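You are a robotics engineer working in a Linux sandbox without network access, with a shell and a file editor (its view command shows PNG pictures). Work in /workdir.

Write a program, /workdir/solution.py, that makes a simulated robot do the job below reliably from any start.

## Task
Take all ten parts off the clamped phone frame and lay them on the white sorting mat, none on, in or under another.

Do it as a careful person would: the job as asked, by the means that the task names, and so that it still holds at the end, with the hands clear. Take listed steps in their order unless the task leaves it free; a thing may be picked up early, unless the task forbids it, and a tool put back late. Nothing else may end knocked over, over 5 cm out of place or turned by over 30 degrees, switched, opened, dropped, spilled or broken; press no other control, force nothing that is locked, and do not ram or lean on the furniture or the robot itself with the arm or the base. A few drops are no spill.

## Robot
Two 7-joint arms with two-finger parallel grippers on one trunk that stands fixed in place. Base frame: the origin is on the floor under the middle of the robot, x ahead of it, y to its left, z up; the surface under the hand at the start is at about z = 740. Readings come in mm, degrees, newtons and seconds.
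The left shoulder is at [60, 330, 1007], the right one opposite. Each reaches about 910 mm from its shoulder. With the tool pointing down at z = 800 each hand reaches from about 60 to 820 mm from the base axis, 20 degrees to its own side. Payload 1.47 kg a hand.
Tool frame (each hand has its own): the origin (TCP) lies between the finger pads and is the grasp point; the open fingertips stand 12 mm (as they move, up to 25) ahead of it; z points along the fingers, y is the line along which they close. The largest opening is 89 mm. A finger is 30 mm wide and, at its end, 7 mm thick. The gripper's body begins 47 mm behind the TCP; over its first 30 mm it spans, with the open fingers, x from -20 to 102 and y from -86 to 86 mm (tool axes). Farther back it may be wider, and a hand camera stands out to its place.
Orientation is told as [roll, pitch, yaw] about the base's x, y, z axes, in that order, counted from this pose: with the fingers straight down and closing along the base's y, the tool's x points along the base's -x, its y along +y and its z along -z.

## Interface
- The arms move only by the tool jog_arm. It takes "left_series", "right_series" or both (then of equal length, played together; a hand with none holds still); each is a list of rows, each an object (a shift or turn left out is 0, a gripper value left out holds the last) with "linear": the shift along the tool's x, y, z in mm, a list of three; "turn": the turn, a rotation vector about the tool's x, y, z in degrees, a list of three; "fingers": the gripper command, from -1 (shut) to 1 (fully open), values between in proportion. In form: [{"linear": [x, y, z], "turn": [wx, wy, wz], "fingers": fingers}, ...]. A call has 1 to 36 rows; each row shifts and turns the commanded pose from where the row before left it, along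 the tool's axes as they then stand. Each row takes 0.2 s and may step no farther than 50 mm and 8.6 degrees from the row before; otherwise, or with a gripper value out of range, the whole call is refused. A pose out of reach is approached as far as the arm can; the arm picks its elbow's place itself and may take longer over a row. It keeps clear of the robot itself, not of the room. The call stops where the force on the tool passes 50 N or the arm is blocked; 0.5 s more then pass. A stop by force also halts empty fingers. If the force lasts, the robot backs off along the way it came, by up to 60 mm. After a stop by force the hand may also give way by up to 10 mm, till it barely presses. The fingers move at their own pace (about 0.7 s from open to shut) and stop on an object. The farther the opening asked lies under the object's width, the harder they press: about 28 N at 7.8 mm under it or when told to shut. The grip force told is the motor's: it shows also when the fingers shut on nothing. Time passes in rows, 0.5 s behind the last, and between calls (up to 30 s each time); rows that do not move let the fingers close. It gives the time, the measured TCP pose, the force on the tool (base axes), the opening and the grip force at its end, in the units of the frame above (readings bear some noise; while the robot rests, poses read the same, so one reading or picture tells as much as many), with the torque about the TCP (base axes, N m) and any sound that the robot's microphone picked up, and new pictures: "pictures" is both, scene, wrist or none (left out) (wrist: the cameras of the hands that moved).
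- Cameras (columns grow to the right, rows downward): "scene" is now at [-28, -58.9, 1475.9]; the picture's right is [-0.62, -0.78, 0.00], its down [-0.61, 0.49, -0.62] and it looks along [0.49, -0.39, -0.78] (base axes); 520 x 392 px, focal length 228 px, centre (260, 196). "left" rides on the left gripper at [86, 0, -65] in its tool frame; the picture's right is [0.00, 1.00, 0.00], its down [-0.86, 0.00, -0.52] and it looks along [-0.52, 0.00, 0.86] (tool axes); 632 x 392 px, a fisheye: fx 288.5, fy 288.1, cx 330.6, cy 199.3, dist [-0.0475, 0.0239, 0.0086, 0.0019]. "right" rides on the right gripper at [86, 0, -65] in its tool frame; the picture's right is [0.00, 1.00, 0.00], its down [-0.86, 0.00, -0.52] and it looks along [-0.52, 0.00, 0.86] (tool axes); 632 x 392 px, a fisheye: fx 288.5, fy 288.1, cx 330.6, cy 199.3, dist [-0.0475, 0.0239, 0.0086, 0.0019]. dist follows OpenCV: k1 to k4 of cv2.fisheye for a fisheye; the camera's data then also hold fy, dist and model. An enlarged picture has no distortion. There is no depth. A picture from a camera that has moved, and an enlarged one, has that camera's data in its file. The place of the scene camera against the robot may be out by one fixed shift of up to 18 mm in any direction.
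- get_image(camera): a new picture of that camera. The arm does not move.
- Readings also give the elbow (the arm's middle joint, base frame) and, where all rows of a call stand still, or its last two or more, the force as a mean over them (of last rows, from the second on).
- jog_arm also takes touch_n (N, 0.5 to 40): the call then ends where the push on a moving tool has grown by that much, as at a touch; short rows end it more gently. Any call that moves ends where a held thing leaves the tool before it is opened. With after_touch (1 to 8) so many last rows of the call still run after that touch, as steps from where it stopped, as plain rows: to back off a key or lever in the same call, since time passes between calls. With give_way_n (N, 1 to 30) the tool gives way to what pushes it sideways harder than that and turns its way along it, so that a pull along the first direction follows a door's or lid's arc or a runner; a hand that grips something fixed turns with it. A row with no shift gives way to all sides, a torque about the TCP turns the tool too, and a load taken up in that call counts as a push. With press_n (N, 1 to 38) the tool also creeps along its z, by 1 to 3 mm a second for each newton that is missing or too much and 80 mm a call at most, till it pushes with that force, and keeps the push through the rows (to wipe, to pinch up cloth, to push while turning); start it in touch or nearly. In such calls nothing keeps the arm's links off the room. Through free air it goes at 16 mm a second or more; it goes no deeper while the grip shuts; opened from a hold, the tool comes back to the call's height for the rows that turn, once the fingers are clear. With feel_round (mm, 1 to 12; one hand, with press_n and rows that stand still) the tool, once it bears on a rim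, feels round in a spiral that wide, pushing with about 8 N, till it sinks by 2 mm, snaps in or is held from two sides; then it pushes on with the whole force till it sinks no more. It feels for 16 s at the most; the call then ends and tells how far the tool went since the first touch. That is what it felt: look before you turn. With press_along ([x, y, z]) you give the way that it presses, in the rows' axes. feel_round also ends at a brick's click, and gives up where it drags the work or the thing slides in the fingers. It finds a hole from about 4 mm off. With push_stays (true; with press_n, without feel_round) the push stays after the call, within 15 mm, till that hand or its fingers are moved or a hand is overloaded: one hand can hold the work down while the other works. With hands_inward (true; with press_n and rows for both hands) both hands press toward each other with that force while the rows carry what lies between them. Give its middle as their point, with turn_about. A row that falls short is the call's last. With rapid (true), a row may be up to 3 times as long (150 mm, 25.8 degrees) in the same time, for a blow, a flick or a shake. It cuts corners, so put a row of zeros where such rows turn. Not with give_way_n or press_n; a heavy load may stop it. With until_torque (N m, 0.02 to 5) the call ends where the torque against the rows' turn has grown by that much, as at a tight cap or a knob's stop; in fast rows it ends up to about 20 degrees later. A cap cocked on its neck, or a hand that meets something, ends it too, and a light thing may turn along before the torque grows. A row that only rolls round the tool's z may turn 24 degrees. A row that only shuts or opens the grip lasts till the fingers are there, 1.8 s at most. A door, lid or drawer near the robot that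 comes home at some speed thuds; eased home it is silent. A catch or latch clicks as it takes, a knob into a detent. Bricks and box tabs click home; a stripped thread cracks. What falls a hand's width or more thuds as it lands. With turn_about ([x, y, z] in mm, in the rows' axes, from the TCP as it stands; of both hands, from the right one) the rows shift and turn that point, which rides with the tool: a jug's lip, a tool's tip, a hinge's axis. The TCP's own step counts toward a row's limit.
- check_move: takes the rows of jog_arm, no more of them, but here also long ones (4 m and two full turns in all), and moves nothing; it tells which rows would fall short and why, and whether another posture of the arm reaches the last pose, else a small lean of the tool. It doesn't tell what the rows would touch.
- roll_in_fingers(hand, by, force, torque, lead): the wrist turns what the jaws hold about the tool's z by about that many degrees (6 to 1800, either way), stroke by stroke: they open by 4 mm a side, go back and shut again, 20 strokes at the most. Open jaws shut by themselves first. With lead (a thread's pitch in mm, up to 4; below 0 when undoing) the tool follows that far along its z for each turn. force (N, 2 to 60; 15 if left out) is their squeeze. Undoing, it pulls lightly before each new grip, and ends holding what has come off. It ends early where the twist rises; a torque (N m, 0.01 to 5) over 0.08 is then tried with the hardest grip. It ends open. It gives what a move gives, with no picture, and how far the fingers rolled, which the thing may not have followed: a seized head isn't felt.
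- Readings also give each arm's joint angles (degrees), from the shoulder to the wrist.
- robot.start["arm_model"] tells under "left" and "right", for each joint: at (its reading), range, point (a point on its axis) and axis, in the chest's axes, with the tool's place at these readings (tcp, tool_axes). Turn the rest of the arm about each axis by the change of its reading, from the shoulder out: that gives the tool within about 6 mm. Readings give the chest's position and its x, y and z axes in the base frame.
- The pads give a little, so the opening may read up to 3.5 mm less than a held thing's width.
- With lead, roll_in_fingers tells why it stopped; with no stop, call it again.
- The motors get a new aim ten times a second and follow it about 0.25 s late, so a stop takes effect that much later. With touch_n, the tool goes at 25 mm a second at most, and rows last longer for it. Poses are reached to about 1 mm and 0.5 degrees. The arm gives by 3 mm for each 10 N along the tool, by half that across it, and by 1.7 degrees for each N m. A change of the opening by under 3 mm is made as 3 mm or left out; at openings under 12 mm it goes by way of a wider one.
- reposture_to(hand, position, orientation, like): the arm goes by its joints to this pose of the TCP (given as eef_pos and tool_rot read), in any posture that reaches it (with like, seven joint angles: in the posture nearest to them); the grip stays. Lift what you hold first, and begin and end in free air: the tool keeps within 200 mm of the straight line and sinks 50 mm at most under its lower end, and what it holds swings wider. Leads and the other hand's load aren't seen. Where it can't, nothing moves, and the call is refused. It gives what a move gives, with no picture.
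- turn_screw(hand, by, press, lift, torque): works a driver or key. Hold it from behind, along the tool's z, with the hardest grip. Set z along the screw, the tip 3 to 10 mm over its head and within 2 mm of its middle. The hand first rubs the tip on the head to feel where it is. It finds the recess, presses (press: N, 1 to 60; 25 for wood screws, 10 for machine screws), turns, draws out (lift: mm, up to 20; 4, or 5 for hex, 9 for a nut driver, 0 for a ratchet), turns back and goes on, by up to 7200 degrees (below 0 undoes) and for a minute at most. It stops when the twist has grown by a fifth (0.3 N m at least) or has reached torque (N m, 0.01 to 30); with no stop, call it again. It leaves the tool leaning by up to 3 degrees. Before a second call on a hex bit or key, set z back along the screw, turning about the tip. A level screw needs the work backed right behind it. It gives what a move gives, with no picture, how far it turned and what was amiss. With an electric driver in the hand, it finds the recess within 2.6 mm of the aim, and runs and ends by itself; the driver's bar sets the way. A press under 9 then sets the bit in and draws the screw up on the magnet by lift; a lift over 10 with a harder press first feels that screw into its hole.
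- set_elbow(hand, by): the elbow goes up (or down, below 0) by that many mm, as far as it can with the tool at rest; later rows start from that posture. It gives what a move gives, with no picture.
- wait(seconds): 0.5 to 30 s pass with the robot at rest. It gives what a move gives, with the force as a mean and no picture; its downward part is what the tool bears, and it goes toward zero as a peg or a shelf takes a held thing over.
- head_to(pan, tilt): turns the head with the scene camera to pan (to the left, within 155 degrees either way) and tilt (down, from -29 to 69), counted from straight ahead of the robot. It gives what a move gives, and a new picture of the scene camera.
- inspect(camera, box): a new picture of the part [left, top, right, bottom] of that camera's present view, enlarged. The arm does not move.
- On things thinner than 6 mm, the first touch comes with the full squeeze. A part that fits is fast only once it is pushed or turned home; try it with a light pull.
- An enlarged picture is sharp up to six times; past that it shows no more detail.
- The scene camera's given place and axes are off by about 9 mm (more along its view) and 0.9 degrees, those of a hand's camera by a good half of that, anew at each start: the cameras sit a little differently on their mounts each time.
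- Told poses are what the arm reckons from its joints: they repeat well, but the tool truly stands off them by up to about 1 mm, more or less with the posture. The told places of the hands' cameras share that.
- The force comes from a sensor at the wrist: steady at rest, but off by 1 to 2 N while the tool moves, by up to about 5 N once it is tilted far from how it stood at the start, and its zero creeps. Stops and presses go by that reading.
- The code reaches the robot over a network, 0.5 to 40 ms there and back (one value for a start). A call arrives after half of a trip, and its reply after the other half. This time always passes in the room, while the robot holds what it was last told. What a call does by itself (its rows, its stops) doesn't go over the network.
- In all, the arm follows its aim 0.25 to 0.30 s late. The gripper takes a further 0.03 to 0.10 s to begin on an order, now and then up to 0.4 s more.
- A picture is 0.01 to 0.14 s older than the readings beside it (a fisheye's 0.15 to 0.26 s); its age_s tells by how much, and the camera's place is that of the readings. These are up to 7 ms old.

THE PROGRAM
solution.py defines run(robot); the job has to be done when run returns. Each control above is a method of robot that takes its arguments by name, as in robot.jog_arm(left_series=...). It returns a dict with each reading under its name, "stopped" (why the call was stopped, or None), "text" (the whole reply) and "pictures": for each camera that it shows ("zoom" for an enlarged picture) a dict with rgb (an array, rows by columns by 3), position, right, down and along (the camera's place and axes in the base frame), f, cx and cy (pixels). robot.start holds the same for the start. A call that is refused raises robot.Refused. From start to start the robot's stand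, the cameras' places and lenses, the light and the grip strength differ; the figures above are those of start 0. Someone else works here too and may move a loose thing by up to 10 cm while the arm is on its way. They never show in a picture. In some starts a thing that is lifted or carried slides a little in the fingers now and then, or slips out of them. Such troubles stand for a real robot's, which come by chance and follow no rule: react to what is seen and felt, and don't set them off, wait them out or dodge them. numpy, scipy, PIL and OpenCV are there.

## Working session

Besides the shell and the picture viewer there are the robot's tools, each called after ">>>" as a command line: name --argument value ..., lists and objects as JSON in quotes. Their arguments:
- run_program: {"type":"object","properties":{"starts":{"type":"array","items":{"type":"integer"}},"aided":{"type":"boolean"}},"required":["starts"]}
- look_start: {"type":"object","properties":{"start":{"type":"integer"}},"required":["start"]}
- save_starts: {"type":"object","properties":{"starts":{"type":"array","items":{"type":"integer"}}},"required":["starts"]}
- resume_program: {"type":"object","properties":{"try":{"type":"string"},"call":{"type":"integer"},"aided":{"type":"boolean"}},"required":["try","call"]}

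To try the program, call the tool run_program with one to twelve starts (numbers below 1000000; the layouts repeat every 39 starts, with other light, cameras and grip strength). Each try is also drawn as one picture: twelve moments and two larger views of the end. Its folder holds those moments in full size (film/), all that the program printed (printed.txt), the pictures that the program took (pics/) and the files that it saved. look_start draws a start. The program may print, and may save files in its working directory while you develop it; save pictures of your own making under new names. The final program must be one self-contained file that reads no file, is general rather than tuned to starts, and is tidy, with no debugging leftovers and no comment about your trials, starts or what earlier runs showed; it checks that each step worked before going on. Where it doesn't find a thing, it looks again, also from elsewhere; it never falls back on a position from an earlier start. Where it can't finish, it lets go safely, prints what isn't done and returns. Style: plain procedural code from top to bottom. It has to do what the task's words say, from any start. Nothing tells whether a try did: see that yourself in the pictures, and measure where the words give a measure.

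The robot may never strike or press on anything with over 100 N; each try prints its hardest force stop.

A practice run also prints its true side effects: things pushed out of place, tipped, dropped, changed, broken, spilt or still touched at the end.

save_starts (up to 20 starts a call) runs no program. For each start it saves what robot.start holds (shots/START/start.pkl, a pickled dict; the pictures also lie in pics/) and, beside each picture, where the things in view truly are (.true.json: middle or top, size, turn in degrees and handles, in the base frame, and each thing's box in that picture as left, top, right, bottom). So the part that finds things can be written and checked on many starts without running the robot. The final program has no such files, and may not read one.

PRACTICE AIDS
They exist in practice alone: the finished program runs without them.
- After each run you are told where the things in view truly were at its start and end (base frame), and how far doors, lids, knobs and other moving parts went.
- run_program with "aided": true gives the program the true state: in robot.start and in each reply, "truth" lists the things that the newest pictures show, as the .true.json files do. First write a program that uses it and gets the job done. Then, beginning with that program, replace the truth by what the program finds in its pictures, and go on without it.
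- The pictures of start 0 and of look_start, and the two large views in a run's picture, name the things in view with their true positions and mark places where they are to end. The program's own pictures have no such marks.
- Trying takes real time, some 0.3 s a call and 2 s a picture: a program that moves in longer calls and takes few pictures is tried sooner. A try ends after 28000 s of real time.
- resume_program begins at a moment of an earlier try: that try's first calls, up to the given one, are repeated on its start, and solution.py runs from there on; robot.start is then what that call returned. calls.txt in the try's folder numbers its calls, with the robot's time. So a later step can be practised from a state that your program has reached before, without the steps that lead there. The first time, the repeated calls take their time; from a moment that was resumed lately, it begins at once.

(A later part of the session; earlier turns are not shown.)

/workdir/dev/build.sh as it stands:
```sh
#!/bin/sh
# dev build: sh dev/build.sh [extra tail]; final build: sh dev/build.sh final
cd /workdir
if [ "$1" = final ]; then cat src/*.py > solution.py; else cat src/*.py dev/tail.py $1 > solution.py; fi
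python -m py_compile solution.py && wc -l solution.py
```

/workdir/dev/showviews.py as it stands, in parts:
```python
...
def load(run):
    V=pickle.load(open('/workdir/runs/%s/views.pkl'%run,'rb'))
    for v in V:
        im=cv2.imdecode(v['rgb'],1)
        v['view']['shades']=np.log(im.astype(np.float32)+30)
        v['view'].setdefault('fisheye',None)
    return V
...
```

>>> resume_program --try "033_start48" --call 561 --aided true

```text
start 48: the program ran to its end; ended at 1301 s after 177 calls; force stops 0; side effects: none; picture: runs/034_start48/film.png
truly, at the start (base frame, mm): white sorting mat top [788.0, -61.0, 740.0], turned 135.0 degrees; blue charging board middle [547.0, 211.0, 764.0], turned -45.0 degrees; vibration motor middle [523.0, 187.0, 764.0], turned -45.0 degrees; green main board middle [612.0, 136.0, 764.0], turned -45.0 degrees; earpiece middle [634.0, 115.0, 764.0], turned -45.0 degrees; small camera module middle [619.0, 100.0, 765.0], turned -45.0 degrees; large camera module middle [649.0, 130.0, 765.0], turned -45.0 degrees; black pouch battery middle [574.0, 174.0, 764.0], turned -45.0 degrees; orange ribbon connector middle [573.0, 165.0, 768.0], turned -45.0 degrees; loudspeaker module middle [554.0, 217.0, 768.0], turned -45.0 degrees; antenna cover middle [624.0, 148.0, 768.0], turned -45.0 degrees; clamped phone frame middle [586.0, 162.0, 755.0], turned -45.0 degrees; blue work board middle [583.0, 158.0, 743.0], turned -45.0 degrees
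truly, at the end (base frame, mm): 
[]
no truth
aim_at:batte locate:batte+ slide locate:vibra+ slide locate:vibra+ slide locate:vibra+ take_hold:vibra locate:vibra+ slide locate:vibra+ slide locate:vibra+ 246s
```

```bash
cd /workdir; grep -h "PLAN\|FIT\|SLIDE\|False\|STATE\|p3.0" runs/034_start48/log.txt | cut -c1-190; tail -2 runs/034_start48/log.txt | cut -c1-600
```

```text
    9 PLAN battery loose m5.3 ov4.9 slack3.0 bears1 w56.0 (0, 0, 0) y [1.   0.06 0.06] tcp [201.58 -48.92  25.09] spot [210.22 -89.18   0.  ]
   13   aim_at battery False
   36   FIT battery score 0.48 merit 0.37+0.00 at [204.8 -61.6   2.7] up [ 0.02 -0.    1.  ] yaw -8 v 5
   36   STATE loud:mat ribb:mat ante:mat batt:mat main:mat char:mat vibr:loose larg:mat smal:mat earp:mat
   39 SLIDE vibration motor [-24.     0.01   0.  ]
   50    jog t1051 n9 p3.0 tcp [ 58.38 -31.79  51.8 ] miss [-10.94  -0.21  -6.71] low 23.3 w0.0 F [7.9, -7.2, 4.8] q [ 42  56   5  64 -30  64 105] el 1126 
   68   FIT vibration motor score 0.43 merit 0.28+0.00 at [ 65. -32.  24.] up [-0.03  0.02  1.  ] yaw 128 v 10
   68   STATE loud:mat ribb:mat ante:mat batt:mat main:mat char:mat vibr:loose larg:mat smal:mat earp:mat
   71 SLIDE vibration motor [  6.23 -23.18   0.  ]
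   79    jog t1089 n8 p3.0 tcp [ 69.77 -49.96  46.6 ] miss [ 1.05 -0.06 -7.23] low 18.2 w0.0 F [0.0, 0.5, -0.2] q [  6  47  34  96 -29  25  -9] el 1174 
   98   FIT vibration motor score 0.37 merit 0.28+0.00 at [ 65.2 -32.3  23.6] up [ 0.03 -0.04  1.  ] yaw -52 v 15
   98   STATE loud:mat ribb:mat ante:mat batt:mat main:mat char:mat vibr:loose larg:mat smal:mat earp:mat
  100 SLIDE vibration motor [ -6.2  -23.19   0.  ]
  109    jog t1128 n9 p3.0 tcp [ 60.57 -50.35  46.5 ] miss [ 1.12 -0.52 -7.42] low 18.1 w0.0 F [0.3, 0.3, 0.1] q [ 21  42  19  98 -36  23  34] el 1191 
  127   FIT vibration motor score 0.37 merit 0.26+0.00 at [ 64.1 -32.2  23.8] up [ 0.07 -0.    1.  ] yaw 174 v 20
  127   STATE loud:mat ribb:mat ante:mat batt:mat main:mat char:mat vibr:loose larg:mat smal:mat earp:mat
  130 PLAN vibration motor loose m-8.8 ov1.7 slack0.6 bears1 w10.0 (0, 0, -22) y [ 1.  -0.1 -0. ] tcp [ 64.42 -28.9   52.41] spot [203.06  23.04   0.  ]
  138   take_hold vibration motor False
  156   FIT vibration motor score 0.38 merit 0.27-0.04 at [ 64.  -31.8  23.6] up [-0.03 -0.02  1.  ] yaw 18 v 26
  156   STATE loud:mat ribb:mat ante:mat batt:mat main:mat char:mat vibr:loose larg:mat smal:mat earp:mat
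  159 SLIDE vibration motor [ 16.98 -16.96   0.  ]
  167    jog t1203 n9 p3.0 tcp [ 77.43 -45.31  48.1 ] miss [ 0.21  0.38 -5.85] low 19.7 w0.0 F [-1.2, 0.1, 2.2] q [ -1  56  45  86 -25  40 -48] el 1138 
  185   FIT vibration motor score 0.44 merit 0.27+0.00 at [ 65.8 -32.1  23.8] up [-0.03  0.01  1.  ] yaw 103 v 31
  185   STATE loud:mat ribb:mat ante:mat batt:mat main:mat char:mat vibr:loose larg:mat smal:mat earp:mat
  187 SLIDE vibration motor [-23.18   6.21   0.  ]
  198    jog t1244 n9 p3.0 tcp [ 58.51 -29.52  51.3 ] miss [-10.99  -0.17  -7.62] low 22.8 w0.0 F [0.0, -13.7, 9.7] q [ 44  66   2  45 -25  78 113] el 1078 
  217   FIT vibration motor score 0.45 merit 0.25+0.00 at [ 63.7 -32.3  23.8] up [0.01 0.05 1.  ] yaw 146 v 36
  217   STATE loud:mat ribb:mat ante:mat batt:mat main:mat char:mat vibr:loose larg:mat smal:mat earp:mat
  219 PLAN vibration motor loose m-0.3 ov2.3 slack0.6 bears1 w10.0 (30, 0, -22) y [ 1.   -0.07 -0.04] tcp [ 65.03 -28.35  51.59] spot [267.25 -33.36   0.  ]
  245   STATE loud:mat ribb:mat ante:mat batt:mat main:mat char:mat vibr:mat larg:mat smal:mat earp:mat
  245   STATE loud:mat ribb:mat ante:mat batt:mat main:mat char:mat vibr:mat larg:mat smal:mat earp:mat
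  246 TRUTH {}
```

View /workdir/runs/034_start48/film.png

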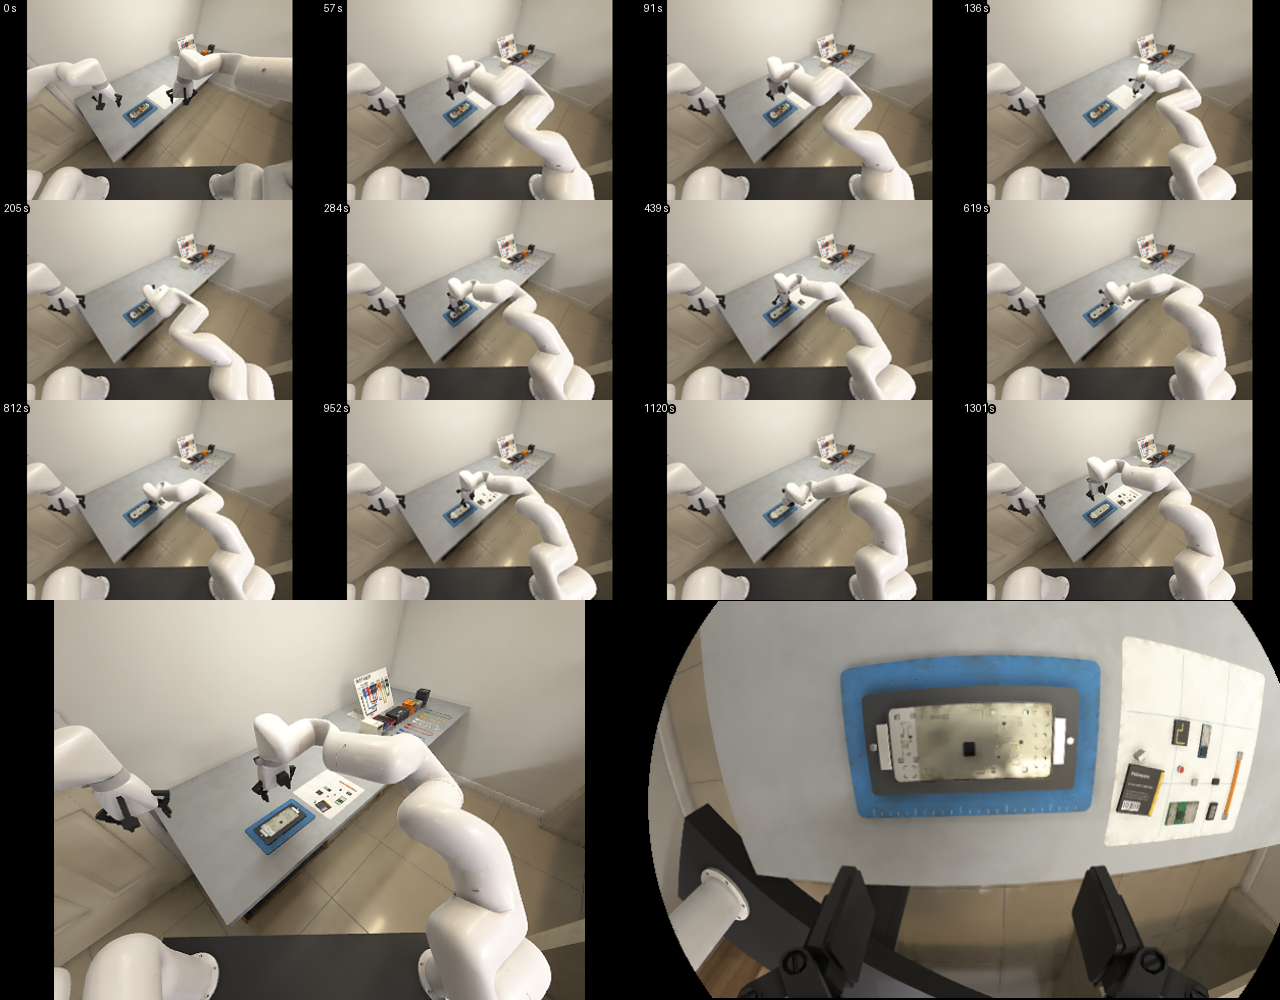

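```bash
cd /workdir; sh dev/build.sh
```

```text
1378 solution.py
```

>>> run_program --starts '[50,51,52,53,54,55,56,57,58,60,61,62]' --aided true

```text
start 50: the program ran to its end; ended at 423 s after 251 calls; force stops 0; side effects: none; picture: runs/035_start50/film.png
truly, at the start (base frame, mm): white sorting mat top [823.0, -238.0, 740.0], turned 135.0 degrees; blue charging board middle [583.0, 34.0, 764.0], turned -45.0 degrees; vibration motor middle [559.0, 10.0, 764.0], turned -45.0 degrees; green main board middle [647.0, -40.0, 764.0], turned -45.0 degrees; earpiece middle [669.0, -62.0, 764.0], turned -45.0 degrees; small camera module middle [654.0, -77.0, 765.0], turned -45.0 degrees; large camera module middle [684.0, -47.0, 765.0], turned -45.0 degrees; black pouch battery middle [610.0, -3.0, 764.0], turned -45.0 degrees; orange ribbon connector middle [609.0, -12.0, 768.0], turned -45.0 degrees; loudspeaker module middle [589.0, 40.0, 768.0], turned -45.0 degrees; antenna cover middle [659.0, -28.0, 768.0], turned -45.0 degrees; clamped phone frame middle [622.0, -15.0, 755.0], turned -45.0 degrees; blue work board middle [618.0, -18.0, 743.0], turned -45.0 degrees
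truly, at the end (base frame, mm): white sorting mat top [823.0, -238.0, 740.0], turned 135.0 degrees; blue charging board middle [792.0, -132.0, 741.0], turned -45.0 degrees; vibration motor middle [808.0, -375.0, 742.0], turned -135.0 degrees; green main board middle [740.0, -194.0, 741.0], turned -45.0 degrees; earpiece middle [672.0, -240.0, 742.0], turned -45.0 degrees; small camera module middle [847.0, -303.0, 743.0], turned 45.0 degrees; large camera module middle [741.0, -308.0, 744.0], turned -135.0 degrees; black pouch battery middle [809.0, -229.0, 743.0], turned -135.0 degrees; orange ribbon connector middle [797.0, -308.0, 742.0], turned -45.0 degrees; loudspeaker module middle [774.0, -341.0, 742.0], turned -135.0 degrees; antenna cover middle [706.0, -262.0, 742.0], turned -45.0 degrees; clamped phone frame middle [620.0, -16.0, 755.0], turned -45.0 degrees; blue work board middle [618.0, -18.0, 743.0], turned -45.0 degrees
All ten parts lie apart on the mat.
TRUE 10 seen; off: []
 534s

start 51: the program ran to its end; ended at 413 s after 245 calls; force stops 0; side effects: none; picture: runs/035_start51/film.png
truly, at the start (base frame, mm): white sorting mat top [858.0, -202.0, 740.0], turned 135.0 degrees; blue charging board middle [618.0, 69.0, 764.0], turned -45.0 degrees; vibration motor middle [594.0, 45.0, 764.0], turned -45.0 degrees; green main board middle [682.0, -5.0, 764.0], turned -45.0 degrees; large camera module middle [720.0, -11.0, 765.0], turned -45.0 degrees; black pouch battery middle [645.0, 33.0, 764.0], turned -45.0 degrees; orange ribbon connector middle [644.0, 23.0, 768.0], turned -45.0 degrees; loudspeaker module middle [624.0, 76.0, 768.0], turned -45.0 degrees; antenna cover middle [694.0, 7.0, 768.0],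 turned -45.0 degrees; clamped phone frame middle [657.0, 20.0, 755.0], turned -45.0 degrees; blue work board middle [653.0, 17.0, 743.0], turned -45.0 degrees
truly, at the end (base frame, mm): white sorting mat top [858.0, -202.0, 740.0], turned 135.0 degrees; blue charging board middle [808.0, -94.0, 741.0], turned -45.0 degrees; vibration motor middle [835.0, -314.0, 742.0], turned -90.0 degrees; green main board middle [745.0, -190.0, 741.0], turned -45.0 degrees; earpiece middle [891.0, -315.0, 742.0], turned 0.0 degrees; small camera module middle [865.0, -343.0, 743.0], turned 0.0 degrees; large camera module middle [864.0, -286.0, 744.0], turned -90.0 degrees; black pouch battery middle [847.0, -145.0, 743.0], turned 45.0 degrees; orange ribbon connector middle [842.0, -252.0, 742.0], turned 45.0 degrees; loudspeaker module middle [768.0, -247.0, 742.0], turned -135.0 degrees; antenna cover middle [807.0, -207.0, 742.0], turned 45.0 degrees; clamped phone frame middle [654.0, 18.0, 755.0], turned -45.0 degrees; blue work board middle [653.0, 17.0, 743.0], turned -45.0 degrees
All ten parts lie apart on the mat.
TRUE 10 seen; off: []
 510s

start 52: the program ran to its end; ended at 415 s after 246 calls; force stops 0; side effects: none; picture: runs/035_start52/film.png
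truly, at the start (base frame, mm): white sorting mat top [788.0, -202.0, 740.0], turned 135.0 degrees; blue charging board middle [547.0, 69.0, 764.0], turned -45.0 degrees; vibration motor middle [523.0, 45.0, 764.0], turned -45.0 degrees; green main board middle [612.0, -5.0, 764.0], turned -45.0 degrees; earpiece middle [634.0, -27.0, 764.0], turned -45.0 degrees; large camera module middle [649.0, -11.0, 765.0], turned -45.0 degrees; black pouch battery middle [574.0, 33.0, 764.0], turned -45.0 degrees; orange ribbon connector middle [573.0, 23.0, 768.0], turned -45.0 degrees; loudspeaker module middle [554.0, 76.0, 768.0], turned -45.0 degrees; antenna cover middle [624.0, 7.0, 768.0], turned -45.0 degrees; clamped phone frame middle [586.0, 20.0, 755.0], turned -45.0 degrees; blue work board middle [583.0, 17.0, 743.0], turned -45.0 degrees
truly, at the end (base frame, mm): white sorting mat top [788.0, -202.0, 740.0], turned 135.0 degrees; blue charging board middle [786.0, -122.0, 741.0], turned -45.0 degrees; vibration motor middle [736.0, -284.0, 742.0], turned -135.0 degrees; green main board middle [680.0, -217.0, 741.0], turned -135.0 degrees; earpiece middle [726.0, -127.0, 742.0], turned -45.0 degrees; small camera module middle [712.0, -264.0, 743.0], turned -135.0 degrees; large camera module middle [713.0, -172.0, 744.0], turned -135.0 degrees; black pouch battery middle [832.0, -234.0, 743.0], turned 45.0 degrees; orange ribbon connector middle [782.0, -274.0, 742.0], turned -45.0 degrees; loudspeaker module middle [774.0, -325.0, 742.0], turned -135.0 degrees; antenna cover middle [764.0, -189.0, 742.0], turned -135.0 degrees; clamped phone frame middle [583.0, 18.0, 755.0], turned -46.0 degrees; blue work board middle [583.0, 17.0, 743.0], turned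 -45.0 degrees
All ten parts lie apart on the mat.
TRUE 10 seen; off: []
 527s

start 53: the program ran to its end; ended at 408 s after 250 calls; force stops 0; side effects: none; picture: runs/035_start53/film.png
truly, at the start (base frame, mm): white sorting mat top [858.0, -132.0, 740.0], turned 135.0 degrees; blue charging board middle [618.0, 140.0, 764.0], turned -45.0 degrees; vibration motor middle [594.0, 116.0, 764.0], turned -45.0 degrees; green main board middle [682.0, 66.0, 764.0], turned -45.0 degrees; large camera module middle [720.0, 59.0, 765.0], turned -45.0 degrees; black pouch battery middle [645.0, 103.0, 764.0], turned -45.0 degrees; orange ribbon connector middle [644.0, 94.0, 768.0], turned -45.0 degrees; loudspeaker module middle [624.0, 146.0, 768.0], turned -45.0 degrees; antenna cover middle [694.0, 78.0, 768.0], turned -45.0 degrees; clamped phone frame middle [657.0, 91.0, 755.0], turned -45.0 degrees; blue work board middle [653.0, 88.0, 743.0], turned -45.0 degrees
truly, at the end (base frame, mm): white sorting mat top [858.0, -132.0, 740.0], turned 135.0 degrees; blue charging board middle [870.0, -117.0, 741.0], turned -90.0 degrees; vibration motor middle [724.0, -130.0, 742.0], turned -45.0 degrees; green main board middle [763.0, -78.0, 741.0], turned -45.0 degrees; earpiece middle [820.0, -147.0, 742.0], turned 45.0 degrees; small camera module middle [887.0, -247.0, 743.0], turned 0.0 degrees; large camera module middle [848.0, -174.0, 744.0], turned -45.0 degrees; black pouch battery middle [843.0, -34.0, 743.0], turned -45.0 degrees; orange ribbon connector middle [786.0, -124.0, 742.0], turned 45.0 degrees; loudspeaker module middle [787.0, -180.0, 742.0], turned -45.0 degrees; antenna cover middle [837.0, -231.0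, 742.0], turned -45.0 degrees; clamped phone frame middle [656.0, 91.0, 755.0], turned -45.0 degrees; blue work board middle [653.0, 88.0, 743.0], turned -45.0 degrees
All ten parts lie apart on the mat.
TRUE 10 seen; off: []
 505s

start 54: the program ran to its end; ended at 430 s after 250 calls; force stops 0; side effects: none; picture: runs/035_start54/film.png
truly, at the start (base frame, mm): white sorting mat top [464.0, -600.0, 740.0], turned 90.0 degrees; blue charging board middle [486.0, -238.0, 764.0], turned -90.0 degrees; vibration motor middle [452.0, -238.0, 764.0], turned -90.0 degrees; green main board middle [479.0, -336.0, 764.0], turned -90.0 degrees; earpiece middle [479.0, -367.0, 764.0], turned -90.0 degrees; small camera module middle [458.0, -367.0, 765.0], turned -90.0 degrees; large camera module middle [501.0, -367.0, 765.0], turned -90.0 degrees; black pouch battery middle [479.0, -283.0, 764.0], turned -90.0 degrees; orange ribbon connector middle [472.0, -289.0, 768.0], turned -90.0 degrees; loudspeaker module middle [495.0, -238.0, 768.0], turned -90.0 degrees; antenna cover middle [496.0, -336.0, 768.0], turned -90.0 degrees; clamped phone frame middle [479.0, -300.0, 755.0], turned -90.0 degrees; blue work board middle [474.0, -300.0, 743.0], turned -90.0 degrees
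truly, at the end (base frame, mm): white sorting mat top [464.0, -600.0, 740.0], turned 90.0 degrees; blue charging board middle [505.0, -574.0, 741.0], turned -91.0 degrees; vibration motor middle [465.0, -662.0, 742.0], turned -90.0 degrees; green main board middle [392.0, -622.0, 741.0], turned -90.0 degrees; earpiece middle [561.0, -575.0, 742.0], turned 90.0 degrees; small camera module middle [369.0, -573.0, 743.0], turned 90.0 degrees; large camera module middle [457.0, -622.0, 744.0], turned 180.0 degrees; black pouch battery middle [537.0, -638.0, 743.0], turned 90.0 degrees; orange ribbon connector middle [513.0, -703.0, 742.0], turned 180.0 degrees; loudspeaker module middle [368.0, -694.0, 742.0], turned 180.0 degrees; antenna cover middle [418.0, -686.0, 742.0], turned 90.0 degrees; clamped phone frame middle [479.0, -300.0, 755.0], turned -90.0 degrees; blue work board middle [474.0, -300.0, 743.0], turned -90.0 degrees
All ten parts lie apart on the mat.
TRUE 10 seen; off: []
 527s

start 55: the program ran to its end; ended at 412 s after 243 calls; force stops 0; side effects: none; picture: runs/035_start55/film.png
truly, at the start (base frame, mm): white sorting mat top [788.0, -132.0, 740.0], turned 135.0 degrees; blue charging board middle [547.0, 140.0, 764.0], turned -45.0 degrees; vibration motor middle [523.0, 116.0, 764.0], turned -45.0 degrees; green main board middle [612.0, 66.0, 764.0], turned -45.0 degrees; earpiece middle [634.0, 44.0, 764.0], turned -45.0 degrees; large camera module middle [649.0, 59.0, 765.0], turned -45.0 degrees; black pouch battery middle [574.0, 103.0, 764.0], turned -45.0 degrees; orange ribbon connector middle [573.0, 94.0, 768.0], turned -45.0 degrees; loudspeaker module middle [554.0, 146.0, 768.0], turned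 -45.0 degrees; antenna cover middle [624.0, 78.0, 768.0], turned -45.0 degrees; clamped phone frame middle [586.0, 91.0, 755.0], turned -45.0 degrees; blue work board middle [583.0, 88.0, 743.0], turned -45.0 degrees
truly, at the end (base frame, mm): white sorting mat top [788.0, -132.0, 740.0], turned 135.0 degrees; blue charging board middle [832.0, -176.0, 741.0], turned -45.0 degrees; vibration motor middle [793.0, -271.0, 742.0], turned -135.0 degrees; green main board middle [714.0, -79.0, 741.0], turned -45.0 degrees; earpiece middle [645.0, -125.0, 742.0], turned -45.0 degrees; small camera module middle [849.0, -216.0, 743.0], turned 45.0 degrees; large camera module middle [726.0, -204.0, 744.0], turned -135.0 degrees; black pouch battery middle [793.0, -123.0, 743.0], turned -135.0 degrees; orange ribbon connector middle [776.0, -198.0, 742.0], turned -45.0 degrees; loudspeaker module middle [765.0, -243.0, 742.0], turned -135.0 degrees; antenna cover middle [685.0, -153.0, 742.0], turned 135.0 degrees; clamped phone frame middle [584.0, 90.0, 755.0], turned -44.0 degrees; blue work board middle [583.0, 88.0, 743.0], turned -45.0 degrees
All ten parts lie apart on the mat.
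TRUE 10 seen; off: []
 517s

start 56: the program ran to its end; ended at 420 s after 249 calls; force stops 0; side effects: none; picture: runs/035_start56/film.png
truly, at the start (base frame, mm): white sorting mat top [823.0, -167.0, 740.0], turned 135.0 degrees; blue charging board middle [583.0, 105.0, 764.0], turned -45.0 degrees; green main board middle [647.0, 30.0, 764.0], turned -45.0 degrees; large camera module middle [684.0, 24.0, 765.0], turned -45.0 degrees; black pouch battery middle [610.0, 68.0, 764.0], turned -45.0 degrees; orange ribbon connector middle [609.0, 59.0, 768.0], turned -45.0 degrees; loudspeaker module middle [589.0, 111.0, 768.0], turned -45.0 degrees; antenna cover middle [659.0, 42.0, 768.0], turned -45.0 degrees; clamped phone frame middle [622.0, 56.0, 755.0], turned -45.0 degrees; blue work board middle [618.0, 52.0, 743.0], turned -45.0 degrees
truly, at the end (base frame, mm): white sorting mat top [823.0, -167.0, 740.0], turned 135.0 degrees; blue charging board middle [799.0, -75.0, 741.0], turned -45.0 degrees; vibration motor middle [760.0, -159.0, 742.0], turned -44.0 degrees; green main board middle [726.0, -126.0, 741.0], turned -45.0 degrees; earpiece middle [787.0, -132.0, 742.0], turned 45.0 degrees; small camera module middle [844.0, -121.0, 743.0], turned 45.0 degrees; large camera module middle [686.0, -165.0, 744.0], turned -135.0 degrees; black pouch battery middle [822.0, -188.0, 743.0], turned 45.0 degrees; orange ribbon connector middle [844.0, -256.0, 742.0], turned 45.0 degrees; loudspeaker module middle [766.0, -244.0, 742.0], turned -135.0 degrees; antenna cover middle [731.0, -199.0, 742.0], turned -45.0 degrees; clamped phone frame middle [619.0, 52.0, 755.0], turned -45.0 degrees; blue work board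 middle [618.0, 52.0, 743.0], turned -45.0 degrees
All ten parts lie apart on the mat.
TRUE 10 seen; off: []
 517s

start 57: the program ran to its end; ended at 425 s after 248 calls; force stops 0; side effects: none; picture: runs/035_start57/film.png
truly, at the start (base frame, mm): white sorting mat top [514.0, -550.0, 740.0], turned 90.0 degrees; blue charging board middle [536.0, -188.0, 764.0], turned -90.0 degrees; vibration motor middle [502.0, -188.0, 764.0], turned -90.0 degrees; green main board middle [529.0, -286.0, 764.0], turned -90.0 degrees; earpiece middle [529.0, -317.0, 764.0], turned -90.0 degrees; small camera module middle [508.0, -317.0, 765.0], turned -90.0 degrees; large camera module middle [551.0, -317.0, 765.0], turned -90.0 degrees; black pouch battery middle [529.0, -233.0, 764.0], turned -90.0 degrees; orange ribbon connector middle [522.0, -239.0, 768.0], turned -90.0 degrees; loudspeaker module middle [545.0, -188.0, 768.0], turned -90.0 degrees; antenna cover middle [546.0, -286.0, 768.0], turned -90.0 degrees; clamped phone frame middle [529.0, -250.0, 755.0], turned -90.0 degrees; blue work board middle [524.0, -250.0, 743.0], turned -90.0 degrees
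truly, at the end (base frame, mm): white sorting mat top [514.0, -550.0, 740.0], turned 90.0 degrees; blue charging board middle [555.0, -525.0, 741.0], turned -90.0 degrees; vibration motor middle [516.0, -612.0, 742.0], turned -90.0 degrees; green main board middle [444.0, -573.0, 741.0], turned -90.0 degrees; earpiece middle [611.0, -526.0, 742.0], turned 90.0 degrees; small camera module middle [420.0, -523.0, 743.0], turned 90.0 degrees; large camera module middle [507.0, -573.0, 744.0], turned -180.0 degrees; black pouch battery middle [587.0, -588.0, 743.0], turned 90.0 degrees; orange ribbon connector middle [563.0, -653.0, 742.0], turned -180.0 degrees; loudspeaker module middle [419.0, -645.0, 742.0], turned -180.0 degrees; antenna cover middle [468.0, -637.0, 742.0], turned 90.0 degrees; clamped phone frame middle [526.0, -250.0, 755.0], turned -91.0 degrees; blue work board middle [524.0, -250.0, 743.0], turned -90.0 degrees
All ten parts lie apart on the mat.
TRUE 10 seen; off: []
 542s

start 58: the program ran to its end; ended at 404 s after 250 calls; force stops 0; side effects: none; picture: runs/035_start58/film.png
truly, at the start (base frame, mm): white sorting mat top [788.0, -61.0, 740.0], turned 135.0 degrees; blue charging board middle [547.0, 211.0, 764.0], turned -45.0 degrees; vibration motor middle [523.0, 187.0, 764.0], turned -45.0 degrees; green main board middle [612.0, 136.0, 764.0], turned -45.0 degrees; earpiece middle [634.0, 115.0, 764.0], turned -45.0 degrees; large camera module middle [649.0, 130.0, 765.0], turned -45.0 degrees; black pouch battery middle [574.0, 174.0, 764.0], turned -45.0 degrees; orange ribbon connector middle [573.0, 165.0, 768.0], turned -45.0 degrees; loudspeaker module middle [554.0, 217.0, 768.0],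 turned -45.0 degrees; antenna cover middle [624.0, 148.0, 768.0], turned -45.0 degrees; clamped phone frame middle [586.0, 162.0, 755.0], turned -45.0 degrees; blue work board middle [583.0, 158.0, 743.0], turned -45.0 degrees
truly, at the end (base frame, mm): white sorting mat top [788.0, -61.0, 740.0], turned 135.0 degrees; blue charging board middle [759.0, 59.0, 741.0], turned -45.0 degrees; vibration motor middle [747.0, -33.0, 742.0], turned -45.0 degrees; green main board middle [776.0, -71.0, 741.0], turned -45.0 degrees; earpiece middle [753.0, 8.0, 742.0], turned -45.0 degrees; small camera module middle [843.0, -116.0, 743.0], turned 45.0 degrees; large camera module middle [827.0, -156.0, 744.0], turned -45.0 degrees; black pouch battery middle [686.0, -60.0, 743.0], turned -135.0 degrees; orange ribbon connector middle [787.0, -127.0, 742.0], turned 45.0 degrees; loudspeaker module middle [788.0, -184.0, 742.0], turned -45.0 degrees; antenna cover middle [726.0, -122.0, 742.0], turned -135.0 degrees; clamped phone frame middle [583.0, 159.0, 755.0], turned -45.0 degrees; blue work board middle [583.0, 158.0, 743.0], turned -45.0 degrees
All ten parts lie apart on the mat.
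TRUE 10 seen; off: []
 491s

start 60: the program ran to its end; ended at 530 s after 294 calls; force stops 0; side effects: none; picture: runs/035_start60/film.png
truly, at the start (base frame, mm): white sorting mat top [823.0, -238.0, 740.0], turned 135.0 degrees; blue charging board middle [583.0, 34.0, 764.0], turned -45.0 degrees; vibration motor middle [559.0, 10.0, 764.0], turned -45.0 degrees; green main board middle [647.0, -40.0, 764.0], turned -45.0 degrees; earpiece middle [669.0, -62.0, 764.0], turned -45.0 degrees; small camera module middle [654.0, -77.0, 765.0], turned -45.0 degrees; large camera module middle [684.0, -47.0, 765.0], turned -45.0 degrees; black pouch battery middle [610.0, -3.0, 764.0], turned -45.0 degrees; orange ribbon connector middle [609.0, -12.0, 768.0], turned -45.0 degrees; loudspeaker module middle [589.0, 40.0, 768.0], turned -45.0 degrees; antenna cover middle [659.0, -28.0, 768.0], turned -45.0 degrees; clamped phone frame middle [622.0, -15.0, 755.0], turned -45.0 degrees; blue work board middle [618.0, -18.0, 743.0], turned -45.0 degrees
truly, at the end (base frame, mm): white sorting mat top [823.0, -238.0, 740.0], turned 135.0 degrees; blue charging board middle [788.0, -135.0, 741.0], turned -45.0 degrees; vibration motor middle [810.0, -361.0, 742.0], turned -135.0 degrees; green main board middle [726.0, -186.0, 741.0], turned -45.0 degrees; earpiece middle [749.0, -301.0, 742.0], turned 135.0 degrees; small camera module middle [849.0, -288.0, 743.0], turned 45.0 degrees; large camera module middle [686.0, -236.0, 744.0], turned -45.0 degrees; black pouch battery middle [804.0, -208.0, 743.0], turned -135.0 degrees; orange ribbon connector middle [816.0, -310.0, 742.0], turned -45.0 degrees; loudspeaker module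 middle [776.0, -327.0, 742.0], turned -135.0 degrees; antenna cover middle [726.0, -265.0, 742.0], turned -45.0 degrees; clamped phone frame middle [621.0, -16.0, 755.0], turned -45.0 degrees; blue work board middle [618.0, -18.0, 743.0], turned -45.0 degrees
All ten parts lie apart on the mat.
TRUE 10 seen; off: []
lower_fingers:main  locate:main + 628s

start 61: the program ran to its end; ended at 482 s after 280 calls; force stops 0; side effects: none; picture: runs/035_start61/film.png
truly, at the start (base frame, mm): white sorting mat top [858.0, -202.0, 740.0], turned 135.0 degrees; blue charging board middle [618.0, 69.0, 764.0], turned -45.0 degrees; green main board middle [682.0, -5.0, 764.0], turned -45.0 degrees; large camera module middle [720.0, -11.0, 765.0], turned -45.0 degrees; black pouch battery middle [645.0, 33.0, 764.0], turned -45.0 degrees; orange ribbon connector middle [644.0, 23.0, 768.0], turned -45.0 degrees; loudspeaker module middle [624.0, 76.0, 768.0], turned -45.0 degrees; antenna cover middle [694.0, 7.0, 768.0], turned -45.0 degrees; clamped phone frame middle [657.0, 20.0, 755.0], turned -45.0 degrees; blue work board middle [653.0, 17.0, 743.0], turned -45.0 degrees
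truly, at the end (base frame, mm): white sorting mat top [858.0, -202.0, 740.0], turned 135.0 degrees; blue charging board middle [882.0, -167.0, 741.0], turned -90.0 degrees; vibration motor middle [836.0, -314.0, 742.0], turned -90.0 degrees; green main board middle [728.0, -184.0, 741.0], turned -45.0 degrees; earpiece middle [858.0, -293.0, 742.0], turned 45.0 degrees; small camera module middle [893.0, -314.0, 743.0], turned 0.0 degrees; large camera module middle [864.0, -341.0, 744.0], turned -135.0 degrees; black pouch battery middle [803.0, -201.0, 743.0], turned 45.0 degrees; orange ribbon connector middle [842.0, -252.0, 742.0], turned 45.0 degrees; loudspeaker module middle [769.0, -246.0, 742.0], turned -135.0 degrees; antenna cover middle [822.0, -133.0, 742.0], turned -29.0 degrees; clamped phone frame middle [656.0, 20.0, 755.0], turned -44.0 degrees; blue work board middle [653.0, 17.0, 743.0], turned -45.0 degrees
All ten parts lie apart on the mat.
TRUE 10 seen; off: []
carry:anten locate:anten+ carry:anten locate:anten+ 577s

start 62: the program ran to its end; ended at 420 s after 245 calls; force stops 0; side effects: none; picture: runs/035_start62/film.png
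truly, at the start (base frame, mm): white sorting mat top [788.0, -202.0, 740.0], turned 135.0 degrees; blue charging board middle [547.0, 69.0, 764.0], turned -45.0 degrees; vibration motor middle [523.0, 45.0, 764.0], turned -45.0 degrees; green main board middle [612.0, -5.0, 764.0], turned -45.0 degrees; earpiece middle [634.0, -27.0, 764.0], turned -45.0 degrees; large camera module middle [649.0, -11.0, 765.0], turned -45.0 degrees; black pouch battery middle [574.0, 33.0, 764.0], turned -45.0 degrees; orange ribbon connector middle [573.0, 23.0, 768.0], turned -45.0 degrees; loudspeaker module middle [554.0, 76.0, 768.0], turned -45.0 degrees; antenna cover middle [624.0, 7.0, 768.0], turned -45.0 degrees; clamped phone frame middle [586.0, 20.0, 755.0], turned -45.0 degrees; blue work board middle [583.0, 17.0, 743.0], turned -45.0 degrees
truly, at the end (base frame, mm): white sorting mat top [788.0, -202.0, 740.0], turned 135.0 degrees; blue charging board middle [786.0, -123.0, 741.0], turned -45.0 degrees; vibration motor middle [798.0, -167.0, 742.0], turned -45.0 degrees; green main board middle [684.0, -224.0, 741.0], turned -135.0 degrees; earpiece middle [702.0, -174.0, 742.0], turned -45.0 degrees; small camera module middle [748.0, -161.0, 743.0], turned 45.0 degrees; large camera module middle [730.0, -202.0, 744.0], turned -135.0 degrees; black pouch battery middle [787.0, -235.0, 743.0], turned -135.0 degrees; orange ribbon connector middle [843.0, -269.0, 742.0], turned 45.0 degrees; loudspeaker module middle [776.0, -326.0, 742.0], turned -135.0 degrees; antenna cover middle [741.0, -281.0, 742.0], turned 135.0 degrees; clamped phone frame middle [583.0, 18.0, 755.0], turned -45.0 degrees; blue work board middle [583.0, 17.0, 743.0], turned -45.0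 degrees
All ten parts lie apart on the mat.
TRUE 10 seen; off: []
 521s
```

```bash
cd /workdir; n=$(grep -n "lower_fingers main board False" runs/035_start60/log.txt | cut -d: -f1); sed -n "$((n-12)),$((n+1))p" runs/035_start60/log.txt | cut -c1-230; grep -h "FIT\|PLAN main" runs/035_start60/log.txt | cut -c1-200
```

```text
  307    fit loudspeaker 1 d [-0.23  0.03  0.  ] [0.  0.  0.1] mount [1.75 7.33 1.5 ] [-0.07 -0.08  0.32] s0.81
  307    fit ribbon connector 1 d [-0.24  0.07  0.  ] [ 0.    0.   -0.02] mount [1.75 7.33 1.5 ] [-0.07 -0.08  0.32] s0.78
  307    fit antenna cover 1 d [-0.27  0.09  0.  ] [0.   0.   0.04] mount [1.75 7.33 1.5 ] [-0.07 -0.08  0.32] s0.84
  307    fit battery 1 d [-0.96  0.21  0.  ] [ 0.    0.   -0.09] mount [1.75 7.33 1.5 ] [-0.07 -0.08  0.32] s0.89
  307   STATE loud:mat ribb:mat ante:mat batt:mat main:seat char:seat vibr:seat larg:seat smal:seat earp:seat
  310 PLAN main board seat m2.2 ov3.9 slack1.2 bears1 w34.0 (0, 0, -8) y [1. 0. 0.] tcp [36.    0.95 48.46] spot [194.8  -95.23   0.17]
  312    jog t213 n4 o54.0 tcp [ 27.71   3.79 115.8 ] miss [ 5.68  7.84 35.48] low 91.9 w53.9 F [-0.1, 0.1, 0.2] q [175 -80 -89  58 -81 102  13] el 1060 out of reach
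  314    view 21
  314    refit frame 7 d [ 0.51 -0.3 ] -0.0 s0.48
  314   aim_at main board True
  314    open 36.4 -> 36.8 F [-0.2, 0.1, 0.2] tcp [ 27.34   3.97 115.7 ]
  316    jog t217 n7 t6.0 tcp [32.43  1.98 87.3 ] miss [ 3.83  3.57 31.78] low 61.2 w36.8 F [-0.1, 0.1, 0.2] q [175 -83 -88  57 -84 102  10] el 1043 out of reach
  316   lower_fingers main board False
  316    open 39.2 -> 39.9 F [-0.2, 0.2, 0.4] tcp [32.43  1.98 87.3 ]
  310 PLAN main board seat m2.2 ov3.9 slack1.2 bears1 w34.0 (0, 0, -8) y [1. 0. 0.] tcp [36.    0.95 48.46] spot [194.8  -95.23   0.17]
  365   FIT main board score 0.23 merit 0.24-0.04 at [36.   0.2 24.8] up [-0.    0.01  1.  ] yaw -0 v 24
  383   FIT main board score 0.13 merit 0.09+0.00 at [36.   7.3 23.1] up [-0.01 -0.01 -1.  ] yaw -0 v 27
  398   FIT main board score 0.09 merit 0.01+0.00 at [ 36.  -26.7  22.8] up [-0.01  0.06 -1.  ] yaw -180 v 30
  414   FIT main board score 0.09 merit 0.03+0.00 at [49.3 22.1 28.4] up [ 0.01  0.13 -0.99] yaw 94 v 33
  514 PLAN main board loose m3.1 ov4.3 slack3.0 bears1 w34.0 (0, 0, 8) y [ 1. -0. -0.] tcp [36.27 20.62 48.74] spot [194.82 -46.55   0.56]
```

```bash
cd /workdir; grep -n -B4 "carry antenna cover False" runs/035_start61/log.txt | cut -c1-250; grep -h "FIT\|PLAN ante" runs/035_start61/log.txt | cut -c1-200
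```

```text
127-  254    jog t150 n5 t6.0 tcp [37.31 16.95 60.2 ] miss [ 0.4  -0.03  0.1 ] low 31.2 w26.1 F [0.2, -0.1, -0.5] q [ 55  67 -43  57  20  61  71] el 1086 
128-  254   take_hold antenna cover True
129-  255    jog t151 n2  tcp [36.4  17.59 70.4 ] miss [0.21 0.5  0.41] low 41.4 w26.1 F [0.3, -0.1, -0.5] q [ 55  66 -43  57  20  62  71] el 1090 
130-  257    jog t153 n16  tcp [130.46 -12.54  70.3 ] miss [ 76.9  115.93  31.79] low 41.9 w0.0 F [0.1, -0.1, -0.5] q [ 45  54 -32  78  22  36  21] el 1144 STOP 7 held thing left the tool; the comma
131:  257   carry antenna cover False
--
161-  295    jog t196 n5 t4.2 tcp [126.85  15.65  45.1 ] miss [ 0.02 -0.16  0.16] low 12.0 w32.0 F [0.0, -0.3, -0.5] q [ 22  60  -7  60  29  48 -12] el 1106 
162-  295   take_hold antenna cover True
163-  297    jog t198 n5  tcp [127.77  15.71  74.3 ] miss [-0.42 -0.74  0.  ] low 41.2 w32.0 F [-0.2, -0.2, -0.5] q [ 22  58  -8  60  28  51 -11] el 1119 
164-  299    jog t200 n11  tcp [198.1  -22.83  71.  ] miss [-14.14  83.54 -16.06] low 42.3 w0.0 F [0.0, 0.0, -0.5] q [ 16  58  -6  60  24  50 -30] el 1120 STOP 6 held thing left the tool; the comma
165:  299   carry antenna cover False
  242 PLAN antenna cover seat m5.4 ov4.3 slack3.0 bears1 w26.0 (0, 1, -22) y [ 0. -1.  0.] tcp [37.68 17.   54.55] spot [266.61 -56.12   0.  ]
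  284   FIT antenna cover score 0.45 merit 0.28+0.12 at [118.4  14.6  13.7] up [-0.28 -0.14  0.95] yaw -29 v 18
  285 PLAN antenna cover loose m5.5 ov4.5 slack3.0 bears1 w32.0 (0, 0, 22) y [ 0.84 -0.47 -0.28] tcp [127.35  15.6   38.59] spot [274.51 -64.57   0.  ]
  327   FIT antenna cover score 0.55 merit 0.31+0.12 at [225.7   6.2   2.2] up [-0.02  0.02  1.  ] yaw 15 v 24
```

```bash
cd /workdir; grep " jog " runs/035_start60/log.txt | sed -e 's/.*jog \(t[0-9]*\) \(n[0-9]*\).* tcp \(\[[^]]*\]\).* q \(\[[^]]*\]\) el \([0-9]*\)\(.*\)/\1 \2 \3 \4 \5 \6/' | awk 'NR<=14 || NR%4==0' | head -50 | cut -c1-120; python - <<'E'
import pickle
s=pickle.load(open('/workdir/shots/0/start.pkl','rb'))
m=s['arm_model']['right']; print(m['range']); print(m['axis']); print(m['point']); print(m['at'])
E
grep -c "out of reach" runs/029_*/log.txt runs/033_*/log.txt runs/035_*/log.txt | tr '\n' ' '
```

```text
t8 n22 [  0.35   0.07 195.3 ] [ 175  -61 -105   63  -58   91   24] 1135  
t21 n13 [-44.83   0.01 125.5 ] [ 175  -58 -116   76  -52   77  115] 1142  
t30 n8 [ 45.11  -0.05 125.2 ] [ 172  -65 -112   65  -58   83   54] 1114  
t39 n10 [-45.4    0.15 124.7 ] [ 172  -66 -104   75  -64   84   -1] 1113  
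t47 n8 [ 44.41  -0.19 125.  ] [ 170  -71 -102   64  -68   89  -64] 1093  
t56 n13 [  0.59  -0.58 230.4 ] [ 174  -58 -104   62  -56   94   24] 1151  
t62 n7 [264.13 -56.51 192.4 ] [ 149  -62 -107   69  -65   72   27] 1132  
t66 n7 [  0.59  -0.44 219.9 ] [ 172  -59 -104   64  -56   92   24] 1149  
t71 n4 [-61.51  10.93  84.3 ] [ 166  -66 -106   88  -68   68   23] 1109  
t75 n3 [-61.34  14.57  60.6 ] [ 168  -68 -108   87  -70   67   24] 1099  
t76 n1 [-61.97  13.93  60.5 ] [ 168  -68 -108   87  -70   67   24] 1098  
t79 n9 [-62.54  14.78  53.1 ] [ 168  -69 -109   87  -70   66   24] 1095  STOP 9 force on the tool changed by as muc
t81 n5 [-61.9   14.71  53.3 ] [ 168  -69 -109   87  -70   66   24] 1097  STOP 4 force on the tool changed by as muc
t82 n3 [-62.68  14.78  68.8 ] [ 168  -68 -108   87  -69   67   24] 1103  
t90 n4 [ 329.21 -111.05   41.5 ] [ 156  -72 -123   56  -64   72   70] 1068  
t98 n8 [265.42 -58.73 193.  ] [ 149  -62 -107   69  -64   72   26] 1132  
t114 n9 [-50.18  -7.19  53.8 ] [ 175  -63 -114   86  -74   77  119] 1118  STOP 9 force on the tool changed by as muc
t125 n4 [307.21 -71.8   41.3 ] [ 160  -75 -118   56  -76   72   78] 1060  
t133 n8 [264.1  -58.28 191.8 ] [ 148  -65 -102   68  -70   75   28] 1121  
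t147 n1 [38.17 16.93 60.  ] [ 173  -73 -113   60  -55   80   91] 1072  
t157 n16 [ 251.98 -101.48   67.9 ] [ 156  -74 -113   54  -55   85   69] 1070  
t164 n5 [ 259.62 -101.62   79.5 ] [ 158  -74 -113   50  -55   87   68] 1069  
t182 n3 [-21.1  -0.3  54. ] [166 -86 -94  68 -63  85 -83] 1025  
t194 n19 [266.62  -0.65  69.5 ] [ 156  -82 -104   56  -69   62  -17] 1034  
t201 n5 [265.47 -22.21  80.4 ] [ 150  -80 -103   65  -70   61  -15] 1046  
t217 n7 [32.43  1.98 87.3 ] [175 -83 -88  57 -84 102  10] 1043  out of reach
t244 n13 [ 35.74   0.59 118.2 ] [167 -80 -87  69 -82  96  30] 1057  
t266 n13 [ 36.61  14.02 118.3 ] [171 -82 -86  63 -84  97 -57] 1053  
t292 n25 [ 47.29  21.14 118.5 ] [173 -79 -90  59 -81  95 111] 1061  
t322 n3 [-61.69 -25.51  56.2 ] [ 162  -47 -126  112  -66   30   30] 1184  
t329 n3 [-61.55 -22.39  69.  ] [ 161  -46 -124  111  -64   31   29] 1188  
t340 n5 [ 383.75 -110.58   29.2 ] [ 163  -69 -143   56  -61   57   72] 1074  STOP 5 force on the tool changed by as muc
t359 n11 [62.15 22.79 79.2 ] [ 176  -69 -115   64  -68   80   98] 1092  
t369 n5 [68.   22.36 50.4 ] [ 175  -71 -116   64  -69   78   98] 1079  STOP 4 force on the tool changed by as muc
t376 n5 [ 203.28 -110.5    30.4 ] [ 147  -66 -115   86  -71   69   91] 1105  
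t386 n7 [  1.46   0.5  220.5 ] [ 172  -61 -101   63  -59   94   25] 1140  
t401 n5 [36.54 20.32 48.9 ] [ 164  -75 -107   78  -73   69   12] 1069  STOP 4 force on the tool changed by as muc
t409 n5 [194.38 -25.62  28.7 ] [ 156  -79 -108   66  -71   70   -6] 1047  
t418 n7 [  1.44   1.27 219.7 ] [ 173  -60 -102   63  -58   93   25] 1144  
t434 n1 [ 63.09 -20.18  50.4 ] [ 174  -64 -119   88  -96   85  123] 1115  
t443 n4 [353.83 -34.81  41.7 ] [ 144  -92 -100   58  -65   44  -34] 984  
t452 n7 [264.36 -56.69 192.7 ] [ 150  -61 -109   68  -63   71   26] 1134  
t473 n8 [60.3   0.32 48.1 ] [ 167  -77 -104   69  -72   82  -83] 1060  STOP 8 force on the tool changed by as muc
t484 n4 [ 295.2  -110.26   41.2 ] [ 155  -73 -119   57  -60   76   69] 1068  
t492 n8 [263.1  -56.49 191.8 ] [ 149  -62 -107   68  -65   72   27] 1130  
t507 n1 [-60.39   8.67  57.5 ] [ 156  -68 -108  102  -81   48   32] 1100  
t516 n17 [203.27  37.37  71.3 ] [ 160  -81 -106   58  -67   60  -11] 1041  
t523 n5 [206.96  16.87  79.9 ] [ 155  -79 -106   65  -67   60   -9] 1050  
[[-175.0, 175.0], [-116.0, 118.0], [-175.0, 175.0], [-3.0, 181.0], [-175.0, 175.0], [-95.0, 178.0], [-175.0, 175.0]]
[[0.0, 0.0, 1.0], [0.7947, 0.607, 0.0], [-0.4926, 0.6449, 0.5843], [0.6317, 0.7268, -0.2697], [0.7349, -0.6721, -0.0901], [0.6748, 0.738, -0.0015], [-0.001, -0.0011, -1.0]]
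[[60.0, -330.0, 0.0], [60.0, -330.0, 0.0], [-84.3, -141.0, 171.2], [-52.9, -153.4, 211.4], [217.9, -372.7, 254.8], [217.9, -372.7, 254.8], [273.9, -424.1, 157.8]]
[-52.63, -54.25, 19.41, 148.01, 15.63, 84.83, 137.41]
runs/029_start40/log.txt:0 runs/029_start41/log.txt:0 runs/029_start42/log.txt:0 runs/029_start43/log.txt:0 runs/029_start44/log.txt:0 runs/029_start45/log.txt:0 runs/029_start46/log.txt:0 runs/029_start47/log.txt:0 runs/029_start48/log.txt:0 runs/029_start49/log.txt:0 runs/033_start43/log.txt:0 runs/033_start44/log.txt:0 runs/033_start46/log.txt:0 runs/033_start48/log.txt:0 runs/035_start50/log.txt:0 runs/035_start51/log.txt:0 runs/035_start52/log.txt:0 runs/035_start53/log.txt:0 runs/035_start54/log.txt:0 runs/035_start55/log.txt:0 runs/035_start56/log.txt:0 runs/035_start57/log.txt:0 runs/035_start58/log.txt:0 runs/035_start60/log.txt:2 runs/035_start61/log.txt:0 runs/035_start62/log.txt:0 
```

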